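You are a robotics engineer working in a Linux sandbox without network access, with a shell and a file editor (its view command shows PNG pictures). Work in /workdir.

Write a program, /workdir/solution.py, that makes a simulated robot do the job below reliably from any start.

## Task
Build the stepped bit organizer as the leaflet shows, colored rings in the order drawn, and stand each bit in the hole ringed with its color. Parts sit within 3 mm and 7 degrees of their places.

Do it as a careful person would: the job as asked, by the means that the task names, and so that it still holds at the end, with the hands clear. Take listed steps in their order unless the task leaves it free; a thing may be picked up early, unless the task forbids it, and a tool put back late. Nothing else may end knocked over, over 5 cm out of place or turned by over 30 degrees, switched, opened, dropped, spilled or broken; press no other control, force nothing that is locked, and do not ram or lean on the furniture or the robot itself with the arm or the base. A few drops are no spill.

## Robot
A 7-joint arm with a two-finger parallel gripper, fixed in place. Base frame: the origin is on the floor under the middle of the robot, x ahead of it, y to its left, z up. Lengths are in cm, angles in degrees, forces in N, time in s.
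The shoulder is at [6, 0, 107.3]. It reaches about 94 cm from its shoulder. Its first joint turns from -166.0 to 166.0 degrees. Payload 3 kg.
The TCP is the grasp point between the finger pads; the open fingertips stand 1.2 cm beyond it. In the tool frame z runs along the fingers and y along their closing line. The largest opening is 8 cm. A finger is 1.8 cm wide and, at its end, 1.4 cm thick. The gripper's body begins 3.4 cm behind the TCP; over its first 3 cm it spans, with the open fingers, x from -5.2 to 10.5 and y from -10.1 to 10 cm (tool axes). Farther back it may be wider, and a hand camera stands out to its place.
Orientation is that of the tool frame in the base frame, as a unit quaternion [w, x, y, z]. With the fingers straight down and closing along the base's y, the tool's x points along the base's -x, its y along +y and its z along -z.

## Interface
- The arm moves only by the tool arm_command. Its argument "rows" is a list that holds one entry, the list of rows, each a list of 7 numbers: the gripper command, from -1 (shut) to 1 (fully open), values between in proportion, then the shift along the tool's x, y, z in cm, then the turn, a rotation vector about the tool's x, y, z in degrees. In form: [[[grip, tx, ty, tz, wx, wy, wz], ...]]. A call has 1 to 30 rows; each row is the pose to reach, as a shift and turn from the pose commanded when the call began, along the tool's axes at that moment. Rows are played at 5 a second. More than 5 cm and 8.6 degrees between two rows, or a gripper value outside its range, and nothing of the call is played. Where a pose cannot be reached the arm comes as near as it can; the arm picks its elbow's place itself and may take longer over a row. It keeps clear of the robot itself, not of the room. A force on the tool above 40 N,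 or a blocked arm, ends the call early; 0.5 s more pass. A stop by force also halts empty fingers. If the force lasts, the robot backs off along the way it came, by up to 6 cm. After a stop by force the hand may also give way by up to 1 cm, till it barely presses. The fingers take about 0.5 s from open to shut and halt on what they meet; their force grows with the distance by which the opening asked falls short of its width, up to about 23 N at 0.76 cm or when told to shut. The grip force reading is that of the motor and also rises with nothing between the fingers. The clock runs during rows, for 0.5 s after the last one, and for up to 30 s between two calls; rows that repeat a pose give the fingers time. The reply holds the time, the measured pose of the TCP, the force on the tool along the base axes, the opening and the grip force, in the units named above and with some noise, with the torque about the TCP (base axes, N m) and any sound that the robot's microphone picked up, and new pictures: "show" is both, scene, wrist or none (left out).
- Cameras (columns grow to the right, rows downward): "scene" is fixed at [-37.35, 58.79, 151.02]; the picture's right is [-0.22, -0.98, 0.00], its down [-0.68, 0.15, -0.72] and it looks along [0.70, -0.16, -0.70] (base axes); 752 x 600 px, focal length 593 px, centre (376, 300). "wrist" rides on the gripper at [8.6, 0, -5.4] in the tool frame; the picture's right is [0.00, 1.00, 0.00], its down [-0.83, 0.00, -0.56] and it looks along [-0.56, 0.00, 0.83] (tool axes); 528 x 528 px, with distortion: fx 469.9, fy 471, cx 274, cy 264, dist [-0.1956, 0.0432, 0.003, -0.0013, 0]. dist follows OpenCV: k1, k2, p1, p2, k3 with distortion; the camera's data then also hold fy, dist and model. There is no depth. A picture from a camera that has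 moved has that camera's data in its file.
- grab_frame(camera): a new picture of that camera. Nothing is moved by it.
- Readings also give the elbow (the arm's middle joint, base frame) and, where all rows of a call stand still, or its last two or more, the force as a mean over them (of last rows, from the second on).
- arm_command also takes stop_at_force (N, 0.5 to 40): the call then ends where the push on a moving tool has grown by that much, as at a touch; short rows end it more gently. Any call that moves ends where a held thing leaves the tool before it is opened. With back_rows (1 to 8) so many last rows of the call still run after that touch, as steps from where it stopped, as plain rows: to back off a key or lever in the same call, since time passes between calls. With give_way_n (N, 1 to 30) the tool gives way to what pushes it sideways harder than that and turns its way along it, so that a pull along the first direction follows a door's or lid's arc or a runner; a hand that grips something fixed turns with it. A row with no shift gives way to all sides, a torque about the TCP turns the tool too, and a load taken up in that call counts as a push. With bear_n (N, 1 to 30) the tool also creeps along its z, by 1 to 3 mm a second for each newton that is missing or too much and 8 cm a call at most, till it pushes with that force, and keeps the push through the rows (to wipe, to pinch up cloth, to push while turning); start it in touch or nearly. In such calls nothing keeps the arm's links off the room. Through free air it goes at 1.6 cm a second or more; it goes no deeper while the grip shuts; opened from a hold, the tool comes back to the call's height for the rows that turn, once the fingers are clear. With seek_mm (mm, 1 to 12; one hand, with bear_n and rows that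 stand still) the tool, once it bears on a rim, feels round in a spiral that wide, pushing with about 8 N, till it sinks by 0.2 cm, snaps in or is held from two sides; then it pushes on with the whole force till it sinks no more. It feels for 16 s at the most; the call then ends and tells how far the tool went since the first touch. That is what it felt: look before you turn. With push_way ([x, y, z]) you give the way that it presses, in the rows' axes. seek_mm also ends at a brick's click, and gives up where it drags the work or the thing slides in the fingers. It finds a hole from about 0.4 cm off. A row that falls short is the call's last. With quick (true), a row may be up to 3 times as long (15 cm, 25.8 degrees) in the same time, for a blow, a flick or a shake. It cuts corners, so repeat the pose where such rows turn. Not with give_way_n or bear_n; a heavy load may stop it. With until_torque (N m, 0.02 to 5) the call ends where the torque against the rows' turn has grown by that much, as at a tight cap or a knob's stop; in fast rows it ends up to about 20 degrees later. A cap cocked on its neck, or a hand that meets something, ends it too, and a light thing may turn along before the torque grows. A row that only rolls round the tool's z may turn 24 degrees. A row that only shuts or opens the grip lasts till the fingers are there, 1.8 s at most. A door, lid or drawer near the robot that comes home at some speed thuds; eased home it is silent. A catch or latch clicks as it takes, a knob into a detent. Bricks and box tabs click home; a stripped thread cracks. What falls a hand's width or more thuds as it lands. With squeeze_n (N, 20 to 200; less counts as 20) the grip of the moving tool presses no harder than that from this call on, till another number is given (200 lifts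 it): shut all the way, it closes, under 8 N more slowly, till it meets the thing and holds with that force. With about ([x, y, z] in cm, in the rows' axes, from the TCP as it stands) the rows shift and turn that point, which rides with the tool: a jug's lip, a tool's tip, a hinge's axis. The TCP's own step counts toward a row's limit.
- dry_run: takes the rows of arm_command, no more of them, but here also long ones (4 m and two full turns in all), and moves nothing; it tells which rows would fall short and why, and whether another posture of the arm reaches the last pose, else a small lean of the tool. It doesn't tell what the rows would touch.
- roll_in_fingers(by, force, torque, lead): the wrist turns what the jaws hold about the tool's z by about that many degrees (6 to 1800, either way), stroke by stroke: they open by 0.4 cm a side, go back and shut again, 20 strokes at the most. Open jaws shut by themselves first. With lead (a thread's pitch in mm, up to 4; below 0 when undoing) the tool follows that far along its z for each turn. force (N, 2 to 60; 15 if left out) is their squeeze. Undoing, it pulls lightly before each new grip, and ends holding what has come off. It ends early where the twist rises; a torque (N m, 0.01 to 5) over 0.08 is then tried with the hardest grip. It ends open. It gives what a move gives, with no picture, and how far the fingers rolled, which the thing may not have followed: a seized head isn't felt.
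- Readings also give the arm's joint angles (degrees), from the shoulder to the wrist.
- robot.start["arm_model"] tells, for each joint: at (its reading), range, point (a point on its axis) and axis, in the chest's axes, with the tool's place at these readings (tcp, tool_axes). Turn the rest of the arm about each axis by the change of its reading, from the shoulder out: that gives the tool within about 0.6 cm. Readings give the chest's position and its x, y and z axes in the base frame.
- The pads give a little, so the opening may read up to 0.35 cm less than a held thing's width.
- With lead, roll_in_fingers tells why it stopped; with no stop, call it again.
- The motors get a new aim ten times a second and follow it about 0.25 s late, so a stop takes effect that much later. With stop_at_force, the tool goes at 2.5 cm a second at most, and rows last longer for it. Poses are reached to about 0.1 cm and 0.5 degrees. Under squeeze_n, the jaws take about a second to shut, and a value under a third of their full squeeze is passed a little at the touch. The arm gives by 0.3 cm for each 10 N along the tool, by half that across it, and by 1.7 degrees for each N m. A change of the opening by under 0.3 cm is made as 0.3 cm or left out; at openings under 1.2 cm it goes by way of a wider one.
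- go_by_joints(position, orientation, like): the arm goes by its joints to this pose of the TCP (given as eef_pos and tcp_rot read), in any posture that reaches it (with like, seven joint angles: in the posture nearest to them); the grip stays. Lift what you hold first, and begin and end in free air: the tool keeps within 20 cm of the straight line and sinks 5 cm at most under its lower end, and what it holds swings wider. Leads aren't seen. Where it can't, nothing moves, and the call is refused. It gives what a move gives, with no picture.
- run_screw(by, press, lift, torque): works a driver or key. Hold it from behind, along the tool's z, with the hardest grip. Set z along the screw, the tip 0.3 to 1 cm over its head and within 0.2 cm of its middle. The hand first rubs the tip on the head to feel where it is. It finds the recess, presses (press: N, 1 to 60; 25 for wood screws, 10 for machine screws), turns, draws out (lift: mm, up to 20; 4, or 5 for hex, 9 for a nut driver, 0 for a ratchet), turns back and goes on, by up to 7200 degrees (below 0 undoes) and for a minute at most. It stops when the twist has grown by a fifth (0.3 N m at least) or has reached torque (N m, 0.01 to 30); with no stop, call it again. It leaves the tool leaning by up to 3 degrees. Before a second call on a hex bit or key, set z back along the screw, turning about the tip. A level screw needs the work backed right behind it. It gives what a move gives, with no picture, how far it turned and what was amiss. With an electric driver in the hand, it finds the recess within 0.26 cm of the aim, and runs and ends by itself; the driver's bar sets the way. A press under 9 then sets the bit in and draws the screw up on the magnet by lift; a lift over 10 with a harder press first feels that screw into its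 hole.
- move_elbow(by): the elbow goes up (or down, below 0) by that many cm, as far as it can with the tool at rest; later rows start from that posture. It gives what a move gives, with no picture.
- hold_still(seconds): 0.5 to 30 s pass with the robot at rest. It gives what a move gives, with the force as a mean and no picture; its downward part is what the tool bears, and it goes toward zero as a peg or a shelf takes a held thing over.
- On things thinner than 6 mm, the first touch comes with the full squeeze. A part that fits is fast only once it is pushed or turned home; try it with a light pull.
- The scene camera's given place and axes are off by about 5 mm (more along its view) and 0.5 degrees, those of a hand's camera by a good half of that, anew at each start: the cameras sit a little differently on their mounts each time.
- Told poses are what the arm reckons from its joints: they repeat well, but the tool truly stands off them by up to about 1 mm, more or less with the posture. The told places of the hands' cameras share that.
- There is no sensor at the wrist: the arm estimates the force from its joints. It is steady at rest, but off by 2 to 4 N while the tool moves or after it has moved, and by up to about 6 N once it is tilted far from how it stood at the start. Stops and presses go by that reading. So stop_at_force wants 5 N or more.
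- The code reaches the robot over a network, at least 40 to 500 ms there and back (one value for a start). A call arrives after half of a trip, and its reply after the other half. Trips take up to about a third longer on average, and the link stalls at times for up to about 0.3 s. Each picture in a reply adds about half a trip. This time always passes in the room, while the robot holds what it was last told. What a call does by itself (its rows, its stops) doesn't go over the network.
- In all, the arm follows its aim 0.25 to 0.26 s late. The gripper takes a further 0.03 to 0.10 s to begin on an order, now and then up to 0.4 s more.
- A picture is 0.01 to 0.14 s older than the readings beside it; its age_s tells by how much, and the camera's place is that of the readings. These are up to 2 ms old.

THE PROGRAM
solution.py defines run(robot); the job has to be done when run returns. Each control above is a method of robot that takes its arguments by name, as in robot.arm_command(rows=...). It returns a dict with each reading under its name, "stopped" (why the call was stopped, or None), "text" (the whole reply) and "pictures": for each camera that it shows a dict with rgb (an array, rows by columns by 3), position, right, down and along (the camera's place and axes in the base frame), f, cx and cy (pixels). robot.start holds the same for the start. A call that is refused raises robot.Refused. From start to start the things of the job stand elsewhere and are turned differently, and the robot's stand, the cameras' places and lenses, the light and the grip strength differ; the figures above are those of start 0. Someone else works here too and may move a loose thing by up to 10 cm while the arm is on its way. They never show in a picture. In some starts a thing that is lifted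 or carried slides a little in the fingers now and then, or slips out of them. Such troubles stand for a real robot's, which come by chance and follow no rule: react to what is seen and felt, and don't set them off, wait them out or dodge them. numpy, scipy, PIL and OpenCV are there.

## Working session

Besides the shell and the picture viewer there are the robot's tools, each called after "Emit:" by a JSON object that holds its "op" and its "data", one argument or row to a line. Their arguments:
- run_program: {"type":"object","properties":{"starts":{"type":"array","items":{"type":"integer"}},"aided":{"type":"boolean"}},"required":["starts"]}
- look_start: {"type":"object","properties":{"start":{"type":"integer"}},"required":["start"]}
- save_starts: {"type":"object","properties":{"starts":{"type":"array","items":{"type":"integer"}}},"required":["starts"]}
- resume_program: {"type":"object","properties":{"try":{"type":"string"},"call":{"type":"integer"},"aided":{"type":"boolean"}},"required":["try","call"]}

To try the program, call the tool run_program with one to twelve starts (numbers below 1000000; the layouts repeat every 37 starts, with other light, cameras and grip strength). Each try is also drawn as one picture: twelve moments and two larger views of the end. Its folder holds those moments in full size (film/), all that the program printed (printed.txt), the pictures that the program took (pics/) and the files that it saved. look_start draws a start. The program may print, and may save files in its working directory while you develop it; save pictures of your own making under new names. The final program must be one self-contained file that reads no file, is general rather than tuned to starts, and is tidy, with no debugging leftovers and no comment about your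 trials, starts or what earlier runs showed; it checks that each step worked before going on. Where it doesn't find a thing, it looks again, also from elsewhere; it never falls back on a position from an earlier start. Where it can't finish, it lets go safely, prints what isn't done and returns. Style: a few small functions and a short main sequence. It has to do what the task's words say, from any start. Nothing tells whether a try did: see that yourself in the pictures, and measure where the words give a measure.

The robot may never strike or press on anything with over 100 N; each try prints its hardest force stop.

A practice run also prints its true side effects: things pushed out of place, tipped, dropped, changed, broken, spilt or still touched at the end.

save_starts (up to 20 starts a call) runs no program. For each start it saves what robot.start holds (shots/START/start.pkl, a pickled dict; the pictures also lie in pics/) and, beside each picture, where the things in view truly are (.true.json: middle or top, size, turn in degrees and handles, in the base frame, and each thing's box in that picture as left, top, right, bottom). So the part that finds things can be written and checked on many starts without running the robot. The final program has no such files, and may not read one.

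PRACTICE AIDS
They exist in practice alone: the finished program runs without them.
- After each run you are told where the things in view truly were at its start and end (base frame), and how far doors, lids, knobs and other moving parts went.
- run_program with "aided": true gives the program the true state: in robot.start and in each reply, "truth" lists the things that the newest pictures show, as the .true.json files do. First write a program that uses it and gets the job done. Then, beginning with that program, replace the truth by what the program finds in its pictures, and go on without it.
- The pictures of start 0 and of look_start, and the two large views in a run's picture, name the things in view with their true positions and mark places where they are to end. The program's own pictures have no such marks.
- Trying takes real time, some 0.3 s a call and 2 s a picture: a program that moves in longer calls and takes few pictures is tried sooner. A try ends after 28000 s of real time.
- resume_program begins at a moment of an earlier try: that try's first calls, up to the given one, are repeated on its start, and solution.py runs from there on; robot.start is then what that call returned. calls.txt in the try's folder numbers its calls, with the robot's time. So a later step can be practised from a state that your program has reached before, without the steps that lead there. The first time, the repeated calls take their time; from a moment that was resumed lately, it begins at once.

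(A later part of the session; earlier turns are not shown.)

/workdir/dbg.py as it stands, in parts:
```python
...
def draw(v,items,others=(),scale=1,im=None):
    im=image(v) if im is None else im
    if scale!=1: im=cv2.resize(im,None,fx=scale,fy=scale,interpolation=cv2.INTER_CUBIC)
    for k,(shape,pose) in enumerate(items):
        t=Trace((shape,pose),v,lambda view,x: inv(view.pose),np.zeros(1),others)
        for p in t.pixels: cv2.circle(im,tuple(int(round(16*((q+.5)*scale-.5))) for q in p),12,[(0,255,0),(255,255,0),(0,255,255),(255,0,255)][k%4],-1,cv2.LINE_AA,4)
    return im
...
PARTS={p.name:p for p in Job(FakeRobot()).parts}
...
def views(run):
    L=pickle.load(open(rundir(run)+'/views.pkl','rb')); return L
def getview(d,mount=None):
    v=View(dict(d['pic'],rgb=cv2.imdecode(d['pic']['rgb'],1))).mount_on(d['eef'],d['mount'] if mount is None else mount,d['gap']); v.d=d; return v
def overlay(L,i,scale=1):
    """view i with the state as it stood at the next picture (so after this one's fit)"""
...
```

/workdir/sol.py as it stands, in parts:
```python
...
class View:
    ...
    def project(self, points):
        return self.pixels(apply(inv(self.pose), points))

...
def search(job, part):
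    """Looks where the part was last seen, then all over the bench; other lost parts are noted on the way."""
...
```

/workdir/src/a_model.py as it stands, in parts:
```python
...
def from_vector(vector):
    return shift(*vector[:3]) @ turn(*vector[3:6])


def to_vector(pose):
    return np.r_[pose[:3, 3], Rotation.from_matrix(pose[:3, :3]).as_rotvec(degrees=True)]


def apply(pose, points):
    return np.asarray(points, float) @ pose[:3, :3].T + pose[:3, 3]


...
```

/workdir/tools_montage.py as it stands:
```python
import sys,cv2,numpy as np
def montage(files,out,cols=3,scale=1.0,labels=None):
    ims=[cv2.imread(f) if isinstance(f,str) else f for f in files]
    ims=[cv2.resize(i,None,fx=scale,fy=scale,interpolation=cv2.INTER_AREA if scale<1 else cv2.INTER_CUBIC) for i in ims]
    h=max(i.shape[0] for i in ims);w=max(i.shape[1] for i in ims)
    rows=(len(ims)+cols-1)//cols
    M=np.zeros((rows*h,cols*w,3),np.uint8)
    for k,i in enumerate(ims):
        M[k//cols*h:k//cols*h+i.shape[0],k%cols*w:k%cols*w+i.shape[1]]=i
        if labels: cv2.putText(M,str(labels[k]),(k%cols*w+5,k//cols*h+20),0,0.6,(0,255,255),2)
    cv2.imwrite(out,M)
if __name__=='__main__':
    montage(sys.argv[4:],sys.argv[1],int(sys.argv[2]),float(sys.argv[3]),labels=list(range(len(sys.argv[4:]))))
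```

Emit:
{"op": "run_program", "data": {
  "starts": [23,24,26,27,29,33],
  "aided": true
}}

```text
start 23: the program ran to its end; ended at 1282 s after 669 calls; force stops 0; side effects: none; picture: runs/025_start23/film.png
truly, at the start (base frame, cm): stepped side middle [44.6, 52.4, 78.6], turned -45.0 degrees; stepped side middle [70.8, 26.2, 78.6], turned -45.0 degrees; pink cone stone middle [80.6, 19.8, 78.7], turned -45.0 degrees; green barrel stone middle [76.4, 8.5, 78.5], turned -45.0 degrees; orange bullet stone middle [81.0, 27.3, 78.7], turned -45.0 degrees; blue wheel stone middle [69.3, 15.6, 78.1], turned -45.0 degrees; grey cup stone middle [80.3, 12.4, 78.3], turned -45.0 degrees; five hole rail middle [36.1, 60.9, 76.5], turned 45.0 degrees; brown coarse drum middle [84.5, 23.7, 78.4], turned -45.0 degrees; black fine drum middle [73.2, 19.5, 78.3], turned -45.0 degrees; red flap sander middle [84.2, 16.3, 78.1], turned -45.0 degrees; purple abrasive buff middle [72.8, 12.1, 78.2], turned -45.0 degrees; four hole rail middle [23.8, 70.3, 75.9], turned -97.0 degrees; white felt bob middle [77.1, 23.4, 78.3], turned -45.0 degrees; yellow cotton mop middle [88.0, 20.2, 78.2], turned -45.0 degrees; teal rubber point middle [76.7, 15.9, 78.8], turned -45.0 degrees
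truly, at the end (base frame, cm): stepped side middle [51.5, 50.0, 80.4], turned -45.0 degrees; stepped side middle [68.3, 33.1, 80.4], turned -45.0 degrees; pink cone stone middle [50.4, 44.5, 81.8], turned -45.0 degrees; green barrel stone middle [53.6, 41.4, 81.6], turned -45.0 degrees; orange bullet stone middle [56.6, 38.2, 81.8], turned -46.0 degrees; blue wheel stone middle [59.7, 35.1, 81.1], turned -46.0 degrees; grey cup stone middle [62.8, 31.9, 81.4], turned -123.0 degrees; five hole rail middle [56.6, 38.3, 79.6], turned -45.0 degrees; brown coarse drum middle [54.4, 47.1, 83.9], turned -45.0 degrees; black fine drum middle [58.0, 43.4, 83.8], turned -82.0 degrees; red flap sander middle [61.6, 39.7, 83.6], turned 6.0 degrees; purple abrasive buff middle [65.4, 36.1, 83.7], turned -45.0 degrees; four hole rail middle [59.9, 41.5, 82.0], turned -45.0 degrees; white felt bob middle [58.7, 49.3, 86.1], turned -45.0 degrees; yellow cotton mop middle [104.5, 12.8, 76.2], turned 160.0 degrees; teal rubber point middle [67.7, 40.2, 86.7], turned -45.0 degrees
install yellow bit: dropped on purpose
install yellow bit: no grip reaches it
install yellow bit: no grip reaches it
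install yellow bit: no grip reaches it
install yellow bit: no grip reaches it
install yellow bit: no grip reaches it
install yellow bit: no grip reaches it
install yellow bit: no grip reaches it
install black bit: dropped on purpose
install black bit: it is not where it was
install red bit: dropped on purpose
install red bit: it is not where it was
install grey bit: dropped on purpose
install grey bit: it is not found
install grey bit: it is not where it was
install yellow bit: no grip reaches it
install yellow bit: no grip reaches it
install yellow bit: no grip reaches it
install yellow bit: no grip reaches it
Not done: yellow bit

start 24: the program ran to its end; ended at 4355 s after 1566 calls; force stops 0; side effects: none; picture: runs/025_start24/film.png
truly, at the start (base frame, cm): stepped side middle [48.2, 48.9, 78.6], turned -45.0 degrees; stepped side middle [74.3, 22.7, 78.6], turned -45.0 degrees; pink cone stone middle [84.1, 16.3, 78.7], turned -45.0 degrees; green barrel stone middle [79.9, 5.0, 78.5], turned -45.0 degrees; orange bullet stone middle [84.5, 23.7, 78.7], turned -45.0 degrees; blue wheel stone middle [72.8, 12.1, 78.1], turned -45.0 degrees; grey cup stone middle [83.8, 8.9, 78.3], turned -45.0 degrees; five hole rail middle [39.7, 57.3, 76.5], turned 45.0 degrees; brown coarse drum middle [88.0, 20.2, 78.4], turned -45.0 degrees; black fine drum middle [76.7, 16.0, 78.3], turned -45.0 degrees; red flap sander middle [87.7, 12.8, 78.1], turned -45.0 degrees; purple abrasive buff middle [76.4, 8.5, 78.2], turned -45.0 degrees; four hole rail middle [41.2, 69.7, 76.5], turned 52.0 degrees; white felt bob middle [80.6, 19.8, 78.3], turned -45.0 degrees; yellow cotton mop middle [91.6, 16.7, 78.2], turned -45.0 degrees; teal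 rubber point middle [80.2, 12.4, 78.8], turned -45.0 degrees
truly, at the end (base frame, cm): stepped side middle [55.3, 46.2, 80.4], turned -45.0 degrees; stepped side middle [72.1, 29.4, 80.4], turned -45.0 degrees; pink cone stone middle [54.3, 40.7, 81.8], turned -32.0 degrees; green barrel stone middle [57.4, 37.7, 81.6], turned -45.0 degrees; orange bullet stone middle [60.4, 34.6, 81.8], turned -45.0 degrees; blue wheel stone middle [63.5, 31.4, 81.1], turned -45.0 degrees; grey cup stone middle [70.3, 24.1, 77.9], turned -43.0 degrees; five hole rail middle [60.4, 34.6, 79.6], turned -45.0 degrees; brown coarse drum middle [58.2, 43.3, 83.9], turned -22.0 degrees; red flap sander middle [77.8, 31.6, 77.3], turned 83.0 degrees; purple abrasive buff middle [69.1, 32.3, 83.7], turned -50.0 degrees; four hole rail middle [63.7, 37.8, 82.0], turned -45.0 degrees; white felt bob middle [62.4, 45.6, 86.1], turned -45.0 degrees; yellow cotton mop middle [67.0, 41.0, 86.0], turned -120.0 degrees; teal rubber point middle [71.5, 36.5, 86.7], turned -45.0 degrees; three hole rail middle [66.9, 41.0, 84.4], turned -45.0 degrees
install brown bit: dropped on purpose
install brown bit: it is not where it was
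install black bit: dropped on purpose
install black bit: it is not found
install red bit: dropped on purpose
install red bit: no grip reaches it
install black bit: it is not found
install black bit: it is not found
install red bit: no grip reaches it
install red bit: no grip reaches it
install black bit: it is not found
install black bit: it is not found
install red bit: no grip reaches it
install red bit: no grip reaches it
install black bit: it is not found
install black bit: it is not found
install red bit: no grip reaches it
install red bit: no grip reaches it
install pink bit: it is not where it was
install grey bit: dropped on purpose
install grey bit: no grip reaches it
install grey bit: no grip reaches it
install grey bit: no grip reaches it
install grey bit: no grip reaches it
install grey bit: no grip reaches it
install grey bit: no grip reaches it
install grey bit: no grip reaches it
install black bit: it is not found
install black bit: it is not found
install red bit: no grip reaches it
install red bit: no grip reaches it
install black bit: it is not found
install black bit: it is not found
install red bit: no grip reaches it
install red bit: no grip reaches it
install grey bit: no grip reaches it
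install grey bit: no grip reaches it
install grey bit: no grip reaches it
install grey bit: no grip reaches it
Not done: black bit, red bit, grey bit

start 26: the program ran to its end; ended at 1044 s after 527 calls; force stops 0; side effects: none; picture: runs/025_start26/film.png
truly, at the start (base frame, cm): stepped side middle [34.0, 55.9, 78.6], turned -45.0 degrees; stepped side middle [60.2, 29.8, 78.6], turned -45.0 degrees; pink cone stone middle [70.0, 23.4, 78.7], turned -45.0 degrees; green barrel stone middle [65.8, 12.1, 78.5], turned -45.0 degrees; orange bullet stone middle [70.4, 30.8, 78.7], turned -45.0 degrees; blue wheel stone middle [58.7, 19.1, 78.1], turned -45.0 degrees; grey cup stone middle [69.7, 16.0, 78.3], turned -45.0 degrees; five hole rail middle [25.5, 64.4, 76.5], turned 45.0 degrees; brown coarse drum middle [73.9, 27.3, 78.4], turned -45.0 degrees; black fine drum middle [62.6, 23.0, 78.3], turned -45.0 degrees; red flap sander middle [73.5, 19.8, 78.1], turned -45.0 degrees; purple abrasive buff middle [62.2, 15.6, 78.2], turned -45.0 degrees; white felt bob middle [66.5, 26.9, 78.3], turned -45.0 degrees; yellow cotton mop middle [77.4, 23.7, 78.2], turned -45.0 degrees; teal rubber point middle [66.1, 19.5, 78.8], turned -45.0 degrees; three hole rail middle [30.0, 60.0, 76.5], turned 45.0 degrees
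truly, at the end (base frame, cm): stepped side middle [40.8, 53.4, 80.4], turned -45.0 degrees; stepped side middle [57.7, 36.6, 80.4], turned -45.0 degrees; pink cone stone middle [39.8, 48.0, 81.8], turned -45.0 degrees; green barrel stone middle [42.9, 44.8, 81.6], turned -45.0 degrees; orange bullet stone middle [46.1, 41.8, 81.8], turned -45.0 degrees; blue wheel stone middle [49.0, 38.6, 81.1], turned -45.0 degrees; grey cup stone middle [52.2, 35.5, 81.4], turned -45.0 degrees; five hole rail middle [46.0, 41.7, 79.6], turned -45.0 degrees; brown coarse drum middle [43.6, 50.5, 83.9], turned -45.0 degrees; black fine drum middle [47.4, 46.8, 83.8], turned -46.0 degrees; red flap sander middle [51.1, 43.2, 83.6], turned -160.0 degrees; purple abrasive buff middle [54.7, 39.5, 83.7], turned -137.0 degrees; four hole rail middle [49.2, 45.0, 82.0], turned -45.0 degrees; white felt bob middle [48.0, 52.8, 86.1], turned 157.0 degrees; yellow cotton mop middle [52.5, 48.2, 86.0], turned 79.0 degrees; teal rubber point middle [57.0, 43.7, 86.7], turned -49.0 degrees
install white bit: dropped on purpose
install yellow bit: dropped on purpose
install yellow bit: it is not where it was
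install red bit: dropped on purpose
install purple bit: dropped on purpose
The organizer is built and filled.

start 27: the program ran to its end; ended at 1731 s after 682 calls; force stops 0; side effects: none; picture: runs/025_start27/film.png
truly, at the start (base frame, cm): stepped side middle [41.1, 48.9, 78.6], turned -45.0 degrees; stepped side middle [67.2, 22.7, 78.6], turned -45.0 degrees; pink cone stone middle [77.1, 16.3, 78.7], turned -45.0 degrees; green barrel stone middle [72.8, 5.0, 78.5], turned -45.0 degrees; orange bullet stone middle [77.4, 23.7, 78.7], turned -45.0 degrees; blue wheel stone middle [65.8, 12.1, 78.1], turned -45.0 degrees; grey cup stone middle [76.7, 8.9, 78.3], turned -45.0 degrees; five hole rail middle [32.6, 57.3, 76.5], turned 45.0 degrees; brown coarse drum middle [81.0, 20.2, 78.4], turned -45.0 degrees; black fine drum middle [69.7, 16.0, 78.3], turned -45.0 degrees; red flap sander middle [80.6, 12.8, 78.1], turned -45.0 degrees; purple abrasive buff middle [69.3, 8.5, 78.2], turned -45.0 degrees; four hole rail middle [24.3, 61.4, 76.5], turned -118.0 degrees; white felt bob middle [73.5, 19.8, 78.3], turned -45.0 degrees; yellow cotton mop middle [84.5, 16.7, 78.2], turned -45.0 degrees; teal rubber point middle [73.2, 12.4, 78.8], turned -45.0 degrees
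truly, at the end (base frame, cm): stepped side middle [48.0, 46.4, 80.4], turned -45.0 degrees; stepped side middle [64.8, 29.5, 80.4], turned -45.0 degrees; pink cone stone middle [47.0, 40.9, 81.8], turned -45.0 degrees; green barrel stone middle [50.1, 37.8, 81.6], turned -45.0 degrees; orange bullet stone middle [53.2, 34.7, 81.8], turned -45.0 degrees; blue wheel stone middle [56.3, 31.6, 81.1], turned -46.0 degrees; grey cup stone middle [59.4, 28.5, 81.4], turned 59.0 degrees; five hole rail middle [53.2, 34.7, 79.6], turned -45.0 degrees; brown coarse drum middle [50.9, 43.5, 83.9], turned 15.0 degrees; black fine drum middle [54.5, 39.8, 83.8], turned -45.0 degrees; red flap sander middle [58.2, 36.1, 83.6], turned -45.0 degrees; purple abrasive buff middle [61.9, 32.4, 83.7], turned -45.0 degrees; four hole rail middle [56.4, 37.9, 82.0], turned -45.0 degrees; white felt bob middle [55.2, 45.7, 86.1], turned 173.0 degrees; yellow cotton mop middle [59.7, 41.2, 86.0], turned -46.0 degrees; three hole rail middle [59.7, 41.2, 84.4], turned -45.0 degrees
install white bit: dropped on purpose
install teal bit: dropped on purpose
install teal bit: no grip reaches it
install white bit: it does not lie in the fingers as it should
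install teal bit: no grip reaches it
install teal bit: no grip reaches it
install teal bit: no grip reaches it
install teal bit: no grip reaches it
install teal bit: no grip reaches it
install teal bit: no grip reaches it
install brown bit: dropped on purpose
install grey bit: dropped on purpose
install grey bit: it is not where it was
install grey bit: it does not lie in the fingers as it should
install grey bit: it is not where it was
install teal bit: no grip reaches it
install teal bit: no grip reaches it
install teal bit: no grip reaches it
install teal bit: no grip reaches it
Not done: teal bit

start 29: the program ran to its end; ended at 5863 s after 3574 calls; force stops 3, the hardest at 40 N; side effects: none; picture: runs/025_start29/film.png
truly, at the start (base frame, cm): stepped side middle [41.1, 41.8, 78.6], turned -45.0 degrees; stepped side middle [67.2, 15.6, 78.6], turned -45.0 degrees; pink cone stone middle [77.1, 9.2, 78.7], turned -45.0 degrees; green barrel stone middle [72.8, -2.1, 78.5], turned -45.0 degrees; orange bullet stone middle [77.4, 16.7, 78.7], turned -45.0 degrees; blue wheel stone middle [65.8, 5.0, 78.1], turned -45.0 degrees; grey cup stone middle [76.7, 1.8, 78.3], turned -45.0 degrees; five hole rail middle [32.6, 50.3, 76.5], turned 45.0 degrees; brown coarse drum middle [81.0, 13.1, 78.4], turned -45.0 degrees; black fine drum middle [69.7, 8.9, 78.3], turned -45.0 degrees; red flap sander middle [80.6, 5.7, 78.1], turned -45.0 degrees; purple abrasive buff middle [69.3, 1.5, 78.2], turned -45.0 degrees; four hole rail middle [28.1, 54.7, 76.5], turned 45.0 degrees; white felt bob middle [73.5, 12.8, 78.3], turned -45.0 degrees; yellow cotton mop middle [84.5, 9.6, 78.2], turned -45.0 degrees; teal rubber point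 middle [73.2, 5.3, 78.8], turned -45.0 degrees
truly, at the end (base frame, cm): stepped side middle [47.9, 39.3, 80.4], turned -45.0 degrees; stepped side middle [64.7, 22.4, 80.4], turned -45.0 degrees; pink cone stone middle [77.1, 9.2, 78.7], turned -45.0 degrees; green barrel stone middle [72.8, -2.1, 78.5], turned -45.0 degrees; orange bullet stone middle [77.4, 16.7, 78.7], turned -45.0 degrees; blue wheel stone middle [65.8, 5.0, 78.0], turned -45.0 degrees; grey cup stone middle [76.7, 1.8, 78.3], turned -45.0 degrees; five hole rail middle [53.0, 27.6, 79.6], turned -45.0 degrees; brown coarse drum middle [50.9, 36.3, 83.9], turned -45.0 degrees; black fine drum middle [33.3, 47.1, 76.1], turned -22.0 degrees; red flap sander middle [28.1, 50.5, 76.6], turned -111.0 degrees; purple abrasive buff middle [61.8, 25.3, 83.7], turned -45.0 degrees; four hole rail middle [56.3, 30.8, 82.0], turned -45.0 degrees; white felt bob middle [55.0, 38.6, 86.1], turned -45.0 degrees; yellow cotton mop middle [31.5, 43.3, 77.7], turned -114.0 degrees; teal rubber point middle [64.2, 29.6, 86.7], turned -45.0 degrees
s it
install pink bit: no grip reaches it
make_room pink bit: no grip reaches it
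install pink bit: no grip reaches it
make_room pink bit: no grip reaches it
install green bit: no grip reaches it
make_room green bit: no grip reaches it
install green bit: no grip reaches it
make_room green bit: no grip reaches it
install orange bit: no grip reaches it
make_room orange bit: no grip reaches it
install orange bit: no grip reaches it
make_room orange bit: no grip reaches it
install blue bit: no grip reaches it
make_room blue bit: no grip reaches it
install blue bit: no grip reaches it
make_room blue bit: no grip reaches it
install grey bit: no grip reaches it
make_room grey bit: no grip reaches it
install grey bit: no grip reaches it
make_room grey bit: no grip reaches it
install yellow bit: no grip reaches it
install yellow bit: no grip reaches it
install yellow bit: no grip reaches it
install yellow bit: no grip reaches it
install black bit: no grip reaches it
install black bit: no grip reaches it
install red bit: no grip reaches it
install red bit: no grip reaches it
install black bit: no grip reaches it
install black bit: no grip reaches it
install red bit: no grip reaches it
install red bit: no grip reaches it
install pink bit: no grip reaches it
install pink bit: no grip reaches it
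install green bit: no grip reaches it
install green bit: no grip reaches it
install orange bit: no grip reaches it
install orange bit: no grip reaches it
install blue bit: no grip reaches it
install blue bit: no grip reaches it
install grey bit: no grip reaches it
install grey bit: no grip reaches it
install pink bit: no grip reaches it
make_room pink bit: no grip reaches it
install pink bit: no grip reaches it
make_room pink bit: no grip reaches it
install green bit: no grip reaches it
make_room green bit: no grip reaches it
install green bit: no grip reaches it
make_room green bit: no grip reaches it
install orange bit: no grip reaches it
make_room orange bit: no grip reaches it
install orange bit: no grip reaches it
make_room orange bit: no grip reaches it
install blue bit: no grip reaches it
make_room blue bit: no grip reaches it
install blue bit: no grip reaches it
make_room blue bit: no grip reaches it
install grey bit: no grip reaches it
make_room grey bit: no grip reaches it
install grey bit: no grip reaches it
make_room grey bit: no grip reaches it
withdraw: the arm fell short
Not done: yellow bit, black bit, red bit, pink bit, green bit, orange bit, blue bit, grey bit

start 33: the program ran to its end; ended at 2176 s after 804 calls; force stops 0; side effects: none; picture: runs/025_start33/film.png
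truly, at the start (base frame, cm): stepped side middle [41.1, 55.9, 78.6], turned -45.0 degrees; stepped side middle [67.2, 29.8, 78.6], turned -45.0 degrees; pink cone stone middle [77.1, 23.4, 78.7], turned -45.0 degrees; green barrel stone middle [72.8, 12.1, 78.5], turned -45.0 degrees; orange bullet stone middle [77.4, 30.8, 78.7], turned -45.0 degrees; blue wheel stone middle [65.8, 19.1, 78.1], turned -45.0 degrees; grey cup stone middle [76.7, 16.0, 78.3], turned -45.0 degrees; five hole rail middle [32.6, 64.4, 76.5], turned 45.0 degrees; brown coarse drum middle [81.0, 27.3, 78.4], turned -45.0 degrees; black fine drum middle [69.7, 23.0, 78.3], turned -45.0 degrees; red flap sander middle [80.6, 19.8, 78.1], turned -45.0 degrees; purple abrasive buff middle [69.3, 15.6, 78.2], turned -45.0 degrees; four hole rail middle [27.3, 78.0, 76.0], turned -108.0 degrees; white felt bob middle [73.5, 26.9, 78.3], turned -45.0 degrees; yellow cotton mop middle [84.5, 23.7, 78.2], turned -45.0 degrees; teal rubber point middle [73.2, 19.5, 78.8], turned -45.0 degrees
truly, at the end (base frame, cm): stepped side middle [47.9, 53.4, 80.4], turned -45.0 degrees; stepped side middle [64.8, 36.6, 80.4], turned -45.0 degrees; pink cone stone middle [46.9, 47.9, 81.8], turned -45.0 degrees; green barrel stone middle [50.0, 44.8, 81.6], turned -123.0 degrees; orange bullet stone middle [62.6, 35.3, 80.4], turned -171.0 degrees; blue wheel stone middle [56.2, 38.6, 81.1], turned -45.0 degrees; grey cup stone middle [59.3, 35.5, 81.4], turned -44.0 degrees; five hole rail middle [53.1, 41.7, 79.6], turned -45.0 degrees; brown coarse drum middle [50.8, 50.5, 83.9], turned -45.0 degrees; black fine drum middle [54.5, 46.8, 83.8], turned -45.0 degrees; red flap sander middle [58.2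, 43.1, 83.6], turned -44.0 degrees; purple abrasive buff middle [61.9, 39.6, 83.7], turned -54.0 degrees; four hole rail middle [56.3, 45.0, 82.0], turned -45.0 degrees; teal rubber point middle [64.2, 43.7, 86.7], turned -44.0 degrees; three hole rail middle [59.6, 48.3, 84.4], turned -45.0 degrees; green work board middle [54.2, 42.9, 75.7], turned -45.0 degrees
install four hole rail: stopped in row 6: the held thing left the tool; the commanded pose is now the measured one
install yellow bit: dropped on purpose
install yellow bit: it is not where it was
install yellow bit: it is not where it was
install yellow bit: it is not where it was
install yellow bit: it is not where it was
install yellow bit: it is not where it was
install yellow bit: it is not where it was
install purple bit: dropped on purpose
install purple bit: it is not where it was
free_hand: the arm fell short
install green bit: dropped on purpose
install green bit: it is not where it was
install orange bit: dropped on purpose
install orange bit: no grip reaches it
install orange bit: no grip reaches it
install orange bit: no grip reaches it
install orange bit: no grip reaches it
install orange bit: no grip reaches it
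install orange bit: no grip reaches it
install orange bit: no grip reaches it
install yellow bit: it is not where it was
install yellow bit: it is not where it was
install yellow bit: it is not where it was
install yellow bit: it is not where it was
install orange bit: no grip reaches it
install orange bit: no grip reaches it
install orange bit: no grip reaches it
install orange bit: no grip reaches it
Not done: yellow bit, orange bit
```

```bash
cd /workdir; grep -n -E "SETBACK|STOP|GRIP|take|locate|CASE" runs/025_start29/notes.txt | sed -n 8,75p | cut -c1-190 | grep -v "no grip" | head -60
```

```text
67:182s v33 take three hole rail [ -24.24   -2.98   -0.17 -127.14  127.22   -0.11] 4.60 0.00 [ 0.05  4.65  8.    0.    0.   -0.12]
79:214s v39 take white bit [  24.91   -0.56    2.7  -126.87  126.91   -0.52] 3.40 0.00 [-6.38  4.69  6.4   0.   -0.   89.86]
90:242s v44 take yellow bit [  34.91    4.92    2.7  -126.67  126.71    0.41] 3.80 0.00 [-0.03  4.59  6.4   0.   -0.   89.99]
92:256s v45 SETBACK install yellow bit dropped on purpose [  17.43    4.83   13.16 -127.13  126.83    1.24]
93:270s v49 locate yellow bit 0.64 [ 15.72   5.02   2.55 -68.71 166.06  -0.57]
95:308s v50 SETBACK install yellow bit it is not where it was [  18.94    4.15    4.65  -19.64 -149.03   -5.28]
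99:334s v56 take teal bit [  29.9    -6.05    2.7  -126.92  126.96   -0.71] 2.70 0.00 [ 6.42  4.6   6.4   0.   -0.   89.99]
109:375s v63 locate yellow bit 0.65 [  18.47   10.27    2.61   68.61 -165.82    1.02]
111:410s v64 take yellow bit [  18.43   10.2    -0.35 -127.02  127.02    0.29] 3.80 -1.17 [-27.    -6.     2.5  -68.88 166.3    0.  ]
112:415s v64 GRIP None [ 0.  0.  0. -0.  0. -0.] [-0.1, -0.8, 1.7] 2.27
116:465s v66 take yellow bit [ -27.06   -6.04   -0.18 -119.45  119.43   15.29] 3.80 -1.20 [ -27.56   -3.9     0.96   69.84 -120.97   85.96]
117:470s v66 GRIP None [-0.01  0.04 -0.03  0.27  0.24 -0.04] [-1.2, -1.1, 1.5] 2.27
119:481s v67 SETBACK install yellow bit it is not where it was [-28.02  -2.27   3.48 112.09 -85.51  51.71]
122:518s v75 locate yellow bit 0.63 [-27.2   -5.13   2.55 -68.7  166.04  -0.05]
124:554s v76 take yellow bit [ -27.2    -5.15   -0.22 -119.3   119.34   15.89] 3.80 -1.17 [ -27.56   -3.9     0.96   69.84 -120.97   85.96]
125:559s v76 GRIP None [ 0.02  0.    0.03 -0.04  0.1   0.01] [-0.6, 0.4, 2.0] 2.27
127:571s v77 SETBACK install yellow bit it is not where it was [-27.94  -2.21   3.36 111.5  -85.83  51.94]
128:586s v81 locate yellow bit 0.63 [ -27.27   -4.69    2.56 -142.78  109.5    -0.57]
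130:622s v82 take yellow bit [ -27.26   -4.73   -0.2  -119.56  119.62   15.51] 3.76 -1.18 [-27.56  -3.9    0.96 106.87 -61.7   55.59]
131:627s v82 GRIP None [ 0.01  0.01 -0.   -0.    0.   -0.  ] [-0.1, 0.6, 1.1] 2.27
133:638s v83 SETBACK install yellow bit it is not where it was [-27.94  -2.22   3.43 111.73 -86.2   51.52]
136:675s v91 locate yellow bit 0.62 [ -26.31   -9.07    2.57 -178.43   23.54   -0.28]
138:710s v92 take yellow bit [ -26.31   -9.1    -0.19 -119.45  119.47   15.46] 3.75 -1.19 [-27.56  -3.9    0.96 115.91   0.    19.11]
139:716s v92 GRIP None [-0.    0.05  0.01 -0.02 -0.01 -0.15] [-1.5, -0.4, 0.1] 2.27
141:727s v93 SETBACK install yellow bit it is not where it was [-27.96  -2.26   3.38 111.41 -85.76  51.96]
142:743s v97 locate yellow bit 0.62 [-26.48  -7.8    2.56 -68.72 166.08  -0.65]
144:778s v98 take yellow bit [ -26.45   -7.87   -0.2  -119.48  119.55   15.67] 3.80 -1.16 [ -27.56   -3.9     0.96   69.84 -120.97   85.96]
145:784s v98 GRIP None [ 0.02 -0.    0.01 -0.    0.   -0.  ] [-1.0, -1.5, 1.3] 2.27
147:795s v99 SETBACK install yellow bit it is not where it was [-27.91  -2.34   3.38 111.48 -85.91  51.47]
151:822s v105 take brown bit [  29.91    4.97    2.69 -127.06  127.07   -0.51] 2.90 0.00 [-7.81  0.01  4.    0.   -0.   89.98]
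162:851s v110 take black bit [  24.91   -6.02    2.69 -127.12  127.13   -0.72] 2.70 0.00 [-2.62  0.02  4.    0.   -0.   90.11]
164:864s v111 SETBACK install black bit dropped on purpose [   6.58   -1.99   11.36  127.21 -127.24   -0.74]
165:878s v115 locate black bit 0.52 [   4.81   -4.58    3.85 -120.62  -13.42 -120.53]
167:905s v116 take black bit [   7.13   -4.14    4.56 -142.75  109.56   -0.07] 5.53 -1.58 [-27.61  -3.73  -1.25  80.18 -61.52  80.18]
168:911s v116 GRIP None [ 0.01 -0.    0.   -0.    0.    0.  ] [-0.4, -0.8, 0.9] 4.72
169:917s v116 STOP stopped in row 20: the force on the tool passed its limit at 40 N (the readings are from after the stop); the commanded pose is now the measured one [-0.8, -1.0, 3.9]
170:917s v116 SETBACK install black bit stopped in row 20: the force on the tool passed its limit at 40 N (the readings are from after the stop); the commanded pose is now the measured one [
171:921s v117 STOP stopped in row 3: the force on the tool passed its limit at 40 N (the readings are from after the stop); the commanded pose is now the measured one [0.4, -1.3, 3.0]
172:925s v118 STOP stopped in row 3: the force on the tool passed its limit at 40 N (the readings are from after the stop); the commanded pose is now the measured one [-0.8, -0.4, 3.1]
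176:954s v124 take red bit [  34.91   -0.55    2.7  -127.04  127.04   -0.26] 3.60 0.00 [ 2.62  0.    4.    0.   -0.   90.06]
178:967s v125 SETBACK install red bit dropped on purpose [   7.69   -0.03   11.58  127.24 -127.27    0.8 ]
179:981s v129 locate red bit 0.43 [ 19.02   0.2   -1.96   2.36 -68.25  25.88]
181:1010s v130 take red bit [  16.03   -0.6     0.32   21.8  -163.54    2.79] 3.57 -0.80 [-32.14  -4.93  -0.8   12.   -91.13  35.18]
182:1016s v130 GRIP None [ 0.01  0.02  0.01  0.   -0.   -0.  ] [1.4, 0.6, 0.9] 2.05
186:1038s v132 take purple bit [  29.89  -11.55    2.7  -126.83  126.83   -0.04] 3.60 0.00 [ 7.82  0.01  4.    0.   -0.   90.06]
197:1070s v137 SETBACK install black bit it is not where it was [ -25.48  -11.49    6.99 -113.33   86.71   50.63]
198:1086s v141 locate black bit 0.63 [-29.03   2.06  -1.16  75.24 -67.08  73.87]
200:1104s v142 take black bit [ -28.57   -1.76   -0.38 -119.86  119.12   15.31] 2.26 -1.92 [-27.61  -3.73  -1.25  80.18 -61.52  80.18]
201:1109s v142 GRIP None [ 0.08  0.    0.01 -0.19  0.17  0.02] [-0.3, -0.9, 2.0] 1.22
203:1118s v143 SETBACK install black bit it is not where it was [ -26.39   -8.72    5.96 -128.77  111.76   15.31]
208:1264s v153 locate black bit 0.58 [-27.52  -2.23  -1.29  74.24 -65.46  74.86]
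210:1285s v154 take black bit [ -27.03   -6.06   -0.34 -117.94  119.85   16.26] 2.87 -1.88 [-27.61  -3.73  -1.25  80.18 -61.52  80.18]
211:1291s v154 GRIP None [-0.06  0.   -0.   -0.42 -0.17  0.06] [-0.3, 0.0, 0.0] 1.19
213:1299s v155 SETBACK install black bit it is not where it was [ -26.44   -8.87    5.95 -127.11  111.63   17.39]
214:1316s v159 locate black bit 0.51 [-27.67  -2.68  -1.3   75.86 -64.43  76.21]
216:1344s v160 take black bit [ -27.1    -6.49   -0.16 -135.07  102.93   18.03] 2.83 -0.85 [-27.61  -3.73  -1.25  80.18 -61.52  80.18]
217:1349s v160 GRIP None [-0.   -0.   -0.01  0.   -0.   -0.  ] [-0.9, 0.1, 0.9] 1.19
219:1357s v161 SETBACK install black bit it is not where it was [ -26.2    -8.9     6.09 -139.75   97.28   18.95]
224:1503s v171 locate black bit 0.58 [-28.39  -2.61  -1.23  86.   -57.38  85.22]
226:1521s v172 take black bit [ -26.92   -6.17   -0.13 -134.48  103.9    17.68] 2.87 -0.65 [-27.61  -3.73  -1.25  80.18 -61.52  80.18]
```

```bash
cd /workdir && grep -n -E "SETBACK|STOP" runs/025_start29/notes.txt | sed -n 10,16p | cut -c150-330;  grep -n -E "SETBACK|STOP|GRIP|take" runs/025_start29/notes.txt | sed -n 72,100p | cut -c1-200; tail -2 runs/025_start*/notes.txt | grep cpu
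```

```text
 commanded pose is now the measured one [-27.04  -5.83   3.8  -27.46 177.85  -0.16]
 the measured one [0.4, -1.3, 3.0]
 the measured one [-0.8, -0.4, 3.1]




248:2371s v194 SETBACK install grey bit no grip reaches it [ 22.46 -20.83  17.71 -85.49 132.26  20.18]
249:2467s v195 SETBACK install grey bit no grip reaches it [ 22.46 -20.83  17.71 -85.49 132.26  20.18]
250:2563s v196 SETBACK install pink bit no grip reaches it [ 22.46 -20.83  17.71 -85.49 132.26  20.18]
251:2660s v197 SETBACK make_room pink bit no grip reaches it [ 22.46 -20.83  17.71 -85.49 132.26  20.18]
252:2664s v198 SETBACK install pink bit no grip reaches it [ 22.46 -20.83  17.71 -85.49 132.26  20.18]
253:2760s v199 SETBACK make_room pink bit no grip reaches it [ 22.46 -20.83  17.71 -85.49 132.26  20.18]
254:2764s v200 SETBACK install green bit no grip reaches it [ 22.46 -20.83  17.71 -85.49 132.26  20.18]
255:2860s v201 SETBACK make_room green bit no grip reaches it [ 22.46 -20.83  17.71 -85.49 132.26  20.18]
256:2863s v202 SETBACK install green bit no grip reaches it [ 22.46 -20.83  17.71 -85.49 132.26  20.18]
257:2959s v203 SETBACK make_room green bit no grip reaches it [ 22.46 -20.83  17.71 -85.49 132.26  20.18]
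258:2962s v204 SETBACK install orange bit no grip reaches it [ 22.46 -20.83  17.71 -85.49 132.26  20.18]
259:2999s v205 SETBACK make_room orange bit no grip reaches it [ 22.46 -20.83  17.71 -85.49 132.26  20.18]
260:3003s v206 SETBACK install orange bit no grip reaches it [ 22.46 -20.83  17.71 -85.49 132.26  20.18]
261:3040s v207 SETBACK make_room orange bit no grip reaches it [ 22.46 -20.83  17.71 -85.49 132.26  20.18]
262:3044s v208 SETBACK install blue bit no grip reaches it [ 22.46 -20.83  17.71 -85.49 132.26  20.18]
263:3141s v209 SETBACK make_room blue bit no grip reaches it [ 22.46 -20.83  17.71 -85.49 132.26  20.18]
264:3146s v210 SETBACK install blue bit no grip reaches it [ 22.46 -20.83  17.71 -85.49 132.26  20.18]
265:3243s v211 SETBACK make_room blue bit no grip reaches it [ 22.46 -20.83  17.71 -85.49 132.26  20.18]
266:3249s v212 SETBACK install grey bit no grip reaches it [ 22.46 -20.83  17.71 -85.49 132.26  20.18]
267:3345s v213 SETBACK make_room grey bit no grip reaches it [ 22.46 -20.83  17.71 -85.49 132.26  20.18]
268:3351s v214 SETBACK install grey bit no grip reaches it [ 22.46 -20.83  17.71 -85.49 132.26  20.18]
269:3447s v215 SETBACK make_room grey bit no grip reaches it [ 22.46 -20.83  17.71 -85.49 132.26  20.18]
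270:3452s v216 SETBACK install pink bit no grip reaches it [ 22.46 -20.83  17.71 -85.49 132.26  20.18]
271:3549s v217 SETBACK make_room pink bit no grip reaches it [ 22.46 -20.83  17.71 -85.49 132.26  20.18]
272:3552s v218 SETBACK install pink bit no grip reaches it [ 22.46 -20.83  17.71 -85.49 132.26  20.18]
273:3649s v219 SETBACK make_room pink bit no grip reaches it [ 22.46 -20.83  17.71 -85.49 132.26  20.18]
274:3653s v220 SETBACK install green bit no grip reaches it [ 22.46 -20.83  17.71 -85.49 132.26  20.18]
275:3749s v221 SETBACK make_room green bit no grip reaches it [ 22.46 -20.83  17.71 -85.49 132.26  20.18]
276:3752s v222 SETBACK install green bit no grip reaches it [ 22.46 -20.83  17.71 -85.49 132.26  20.18]tail: option used in invalid context -- 2
```

```bash
cd /workdir && python - <<'E'
from dbg import *
L=views('runs/025_start29')
idx=[116,117,118,119,153,154,155,156]
montage([overlay(L,i) for i in idx],'/workdir/tmp/m.png',4,0.62,labels=idx)
for i in (117,118,119): print(to_vector(inv(L[i]['station'])@getview(L[i]).hand),L[i]['gap'])
E
```

```text
[ -27.043   -5.839    3.802   27.39  -177.863    0.211] 4.72
[ -27.128   -5.98     3.812   27.429 -177.857    0.206] 4.72
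[ -27.043   -5.924    3.822   27.408 -177.883    0.222] 4.72
```

View /workdir/tmp/m.png

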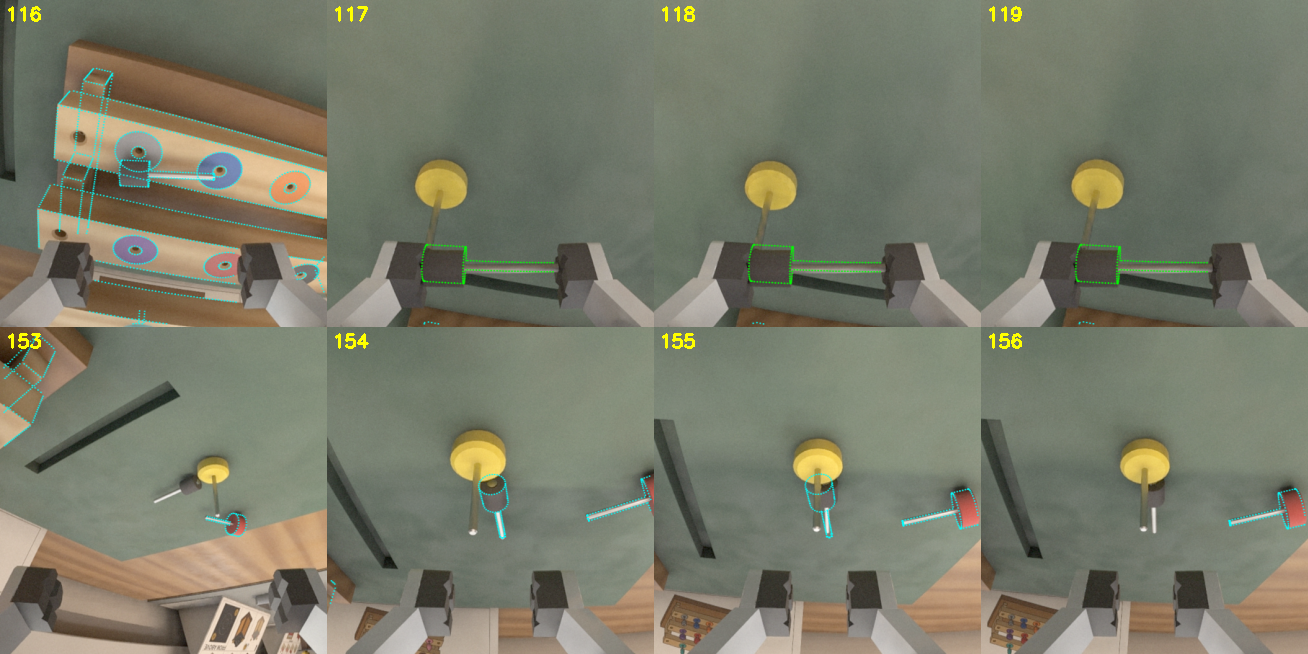

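```bash
cd /workdir && sed -n 227,241p runs/025_start29/notes.txt | cut -c1-220; tail -4 runs/025_start29/notes.txt | cut -c1-200; for f in runs/025_start*/notes.txt; do tail -1 $f; done; ls runs/025_start29/pics | tail -3; ls runs/025_start29/film
```

```text
1527s v172 GRIP None [-0.01  0.01 -0.01  0.06 -0.1  -0.01] [-1.2, -0.5, 1.0] 1.19
1536s v173 inspect black bit 0.12 [ 0.    0.23 -0.    0.09 -0.14  0.  ]
1536s v173 SETBACK install black bit it is not where it was [ -26.37   -8.8     6.16 -127.37  111.76   16.19]
1552s v177 locate black bit 0.52 [-27.69  -2.68  -1.29  75.82 -64.2   76.42]
1578s v178 inspect black bit 0.47 [ 0.04  0.07 -0.    0.5  -0.47 -0.  ]
1578s v178 take black bit [ -27.1    -6.5    -0.35 -135.04  102.67   18.3 ] 2.83 -2.07 [-27.61  -3.73  -1.25  80.18 -61.52  80.18]
1583s v178 GRIP None [ 0.    0.    0.01 -0.   -0.    0.  ] [-1.4, -1.1, 1.3] 1.22
1591s v179 inspect black bit 0.18 [ 0.01  0.05 -0.    0.19  0.07  0.  ]
1591s v179 SETBACK install black bit it is not where it was [ -26.15   -8.84    5.95 -139.99   96.98   19.11]
1605s v182 track [-0.01 -0.01  0.01 -0.   -0.   -0.  ] 0.82
1616s v184 track [-0.03 -0.04 -0.   -0.   -0.   -0.01] 0.94
1616s v184 SETBACK install red bit no grip reaches it [ 22.46 -20.83  17.71 -85.49 132.26  20.18]
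1666s v185 SETBACK install red bit no grip reaches it [ 22.46 -20.83  17.71 -85.49 132.26  20.18]
1716s v186 SETBACK install pink bit no grip reaches it [ 22.46 -20.83  17.71 -85.49 132.26  20.18]
1812s v187 SETBACK install pink bit no grip reaches it [ 22.46 -20.83  17.71 -85.49 132.26  20.18]
5855s v305 SETBACK make_room grey bit no grip reaches it [ -17.69   -9.95   10.15 -162.66   49.23   34.41]
5862s v306 STOP the arm fell short [-3.1, 2.0, -1.6]
5862s v306 SETBACK withdraw the arm fell short [ -17.77   -9.99   11.77 -162.17   49.08   34.09]
5863s v307 cpu 10966.79
1282s v202 cpu 256.79
4355s v416 cpu 2554.86
1044s v145 cpu 163.74
1731s v201 cpu 843.44
5863s v307 cpu 10966.79
2176s v230 cpu 2281.34
969_wrist.png
980_wrist.json
980_wrist.png
00_0s.png
01_80s.png
02_208s.png
03_462s.png
04_917s.png
05_1258s.png
06_2005s.png
07_2860s.png
08_3588s.png
09_4235s.png
10_5258s.png
11_5863s.png
```

View /workdir/runs/025_start29/film.png

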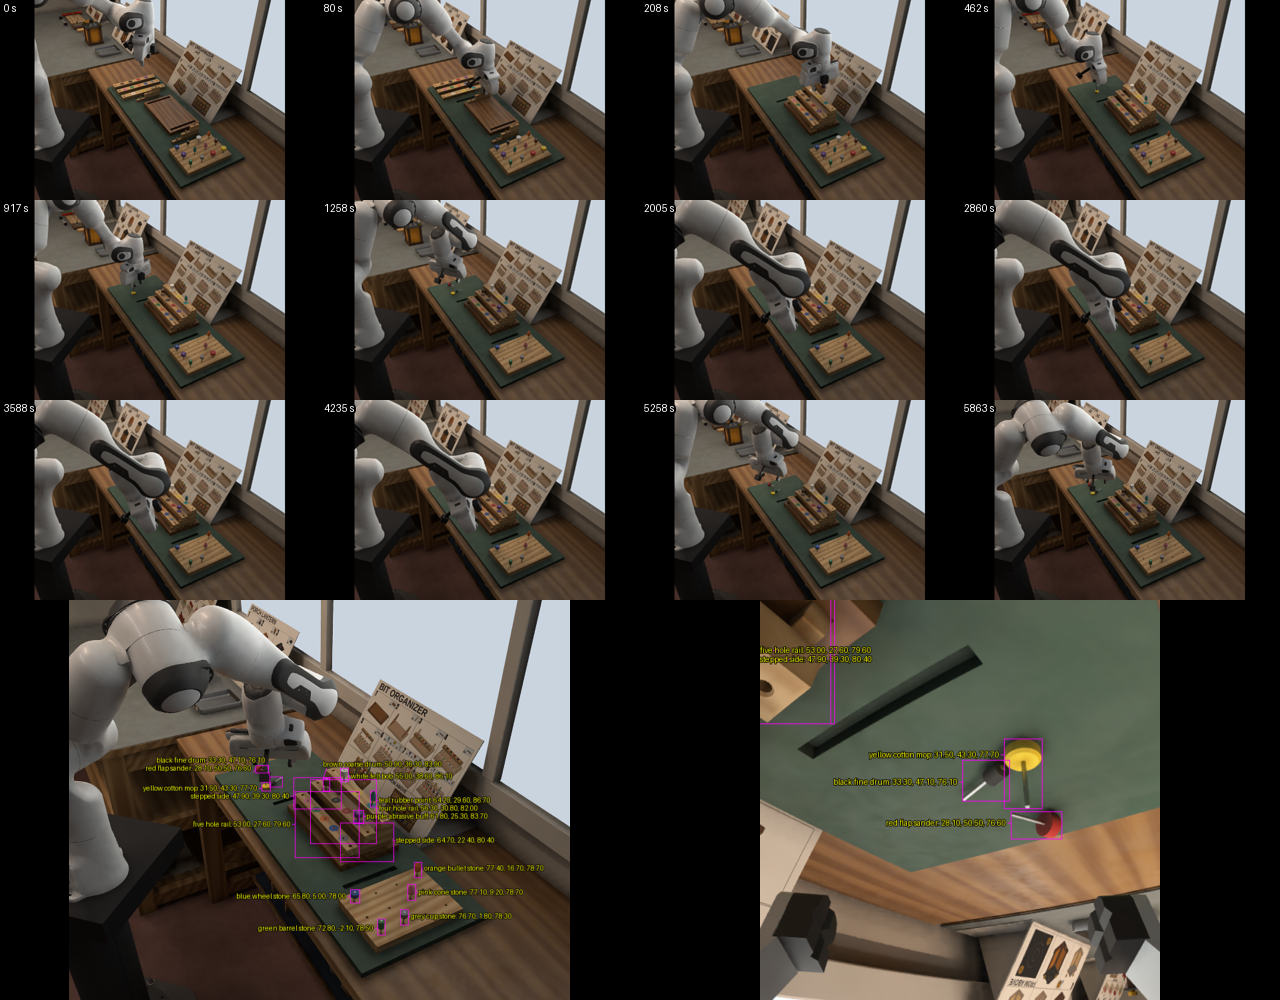

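```bash
cd /workdir && for s in 24 27 33; do echo == $s; grep -E "locate.*bit.*\[|not lie|fell short|pink bit it" runs/025_start$s/notes.txt | cut -c1-150 | uniq -f2 | head -14; done; python - <<'E'
from dbg import *
import re
ims=[];labels=[]
for s,c in ((24,'red'),(24,'grey'),(27,'teal'),(33,'orange')):
    run=f'runs/025_start{s}'; L=views(run); S=L[-1]['station']
    l=[l for l in open(run+'/notes.txt') if f'locate {c} bit' in l and '[' in l][0]; k=int(l.split()[1][1:])
    pose=S@from_vector(np.array(re.search(r'\[(.*)\]',l)[1].split(),float))
    for i in (k-2,k-1,k):
        v=getview(L[i]); im=draw(v,[(PARTS[c+' bit'].shape,pose)]); p=v.project(apply(pose,(0,0,3))).astype(int); im=cv2.copyMakeBorder(im,200,200,200,200,0)
        p=np.clip(p,-90,600); ims.append(im[p[1]+100:p[1]+300,p[0]+100:p[0]+300]); labels.append(f'{s} {c}')
montage(ims,'/workdir/tmp/m.png',6,1,labels=labels)
E
```

```text
== 24
400s v59 locate brown bit 0.57 [ 22.42   4.92  -1.12  49.05 -80.5   48.75]
734s v101 locate red bit 0.54 [ 12.9    6.79   0.53 132.12 -26.51  87.46]
817s v110 locate brown bit 0.59 [-23.45  -4.71  -1.18  15.14 -89.25  15.02]
2238s v273 SETBACK install pink bit it is not where it was [  30.32   -1.3     8.12 -123.23  122.97    8.71]
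2255s v277 locate pink bit 0.76 [30.32 -0.54 -1.38 -3.7   1.24 -0.06]
2430s v303 locate grey bit 0.68 [ 15.23  -5.05  -1.75  -1.08 -13.66 -14.74]
== 27
270s v44 locate white bit 0.65 [ 22.37  -0.35  -1.72  -5.98 -79.22   0.48]
389s v57 locate teal bit 0.47 [   0.09    2.41    2.77 -143.29    2.26  -88.45]
553s v78 SETBACK install white bit it does not lie in the fingers as it should [  -7.41    4.15   11.55 -141.51  -37.36  -80.31]
835s v97 locate brown bit 0.51 [ 18.4   -3.92  -1.42 -72.93 -70.24 -68.09]
1191s v146 locate grey bit 0.42 [ 22.42  -5.54  -1.25   3.06 -86.2    2.91]
1308s v159 locate grey bit 0.47 [-24.9   -5.2   -0.9   21.45 -90.16  20.2 ]
1420s v174 SETBACK install grey bit it does not lie in the fingers as it should [ 14.03  -7.32  10.7  -26.15 -96.65 -19.62]
1485s v186 locate grey bit 0.52 [ 14.96  -1.01  -0.97  71.43 -68.72  70.57]
== 33
335s v54 locate yellow bit 0.64 [  19.83    2.84    2.04  -17.61 -151.89    3.87]
501s v67 locate yellow bit 0.64 [-34.91  -6.33   2.54 166.26  68.86   0.51]
596s v77 locate yellow bit 0.63 [-35.33  -6.73   2.58 -68.79 165.92  -0.13]
669s v83 locate yellow bit 0.65 [ -36.52   -7.56    2.58 -166.09  -68.89   -0.46]
744s v92 locate yellow bit 0.61 [ -35.41  -14.65    2.53 -178.4    23.4     0.14]
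818s v98 locate yellow bit 0.63 [-34.98  -6.26   2.56 166.28  68.85   0.68]
1025s v126 locate purple bit 0.59 [   8.96   -3.39    7.76   68.92 -166.24    0.09]
1109s v131 STOP the arm fell short [-2.2, -1.0, 0.2]
1109s v131 SETBACK free_hand the arm fell short [-34.63  -3.39   9.42 128.21 -98.76  28.74]
1123s v135 locate purple bit 0.47 [-35.59  -4.29  -0.97  86.2  -53.81  89.6 ]
1250s v153 locate green bit 0.60 [  24.12  -10.25    1.48  -21.63 -123.25  -17.82]
1351s v166 locate orange bit 0.53 [ 13.24  -2.73   1.14  -7.6  -43.26   2.25]
1452s v180 locate green bit 0.53 [ -32.22   -4.13    0.31   33.31 -104.48   27.77]
1728s v197 locate yellow bit 0.60 [ -33.39   -5.55    2.58  142.74 -109.42    0.47]
```

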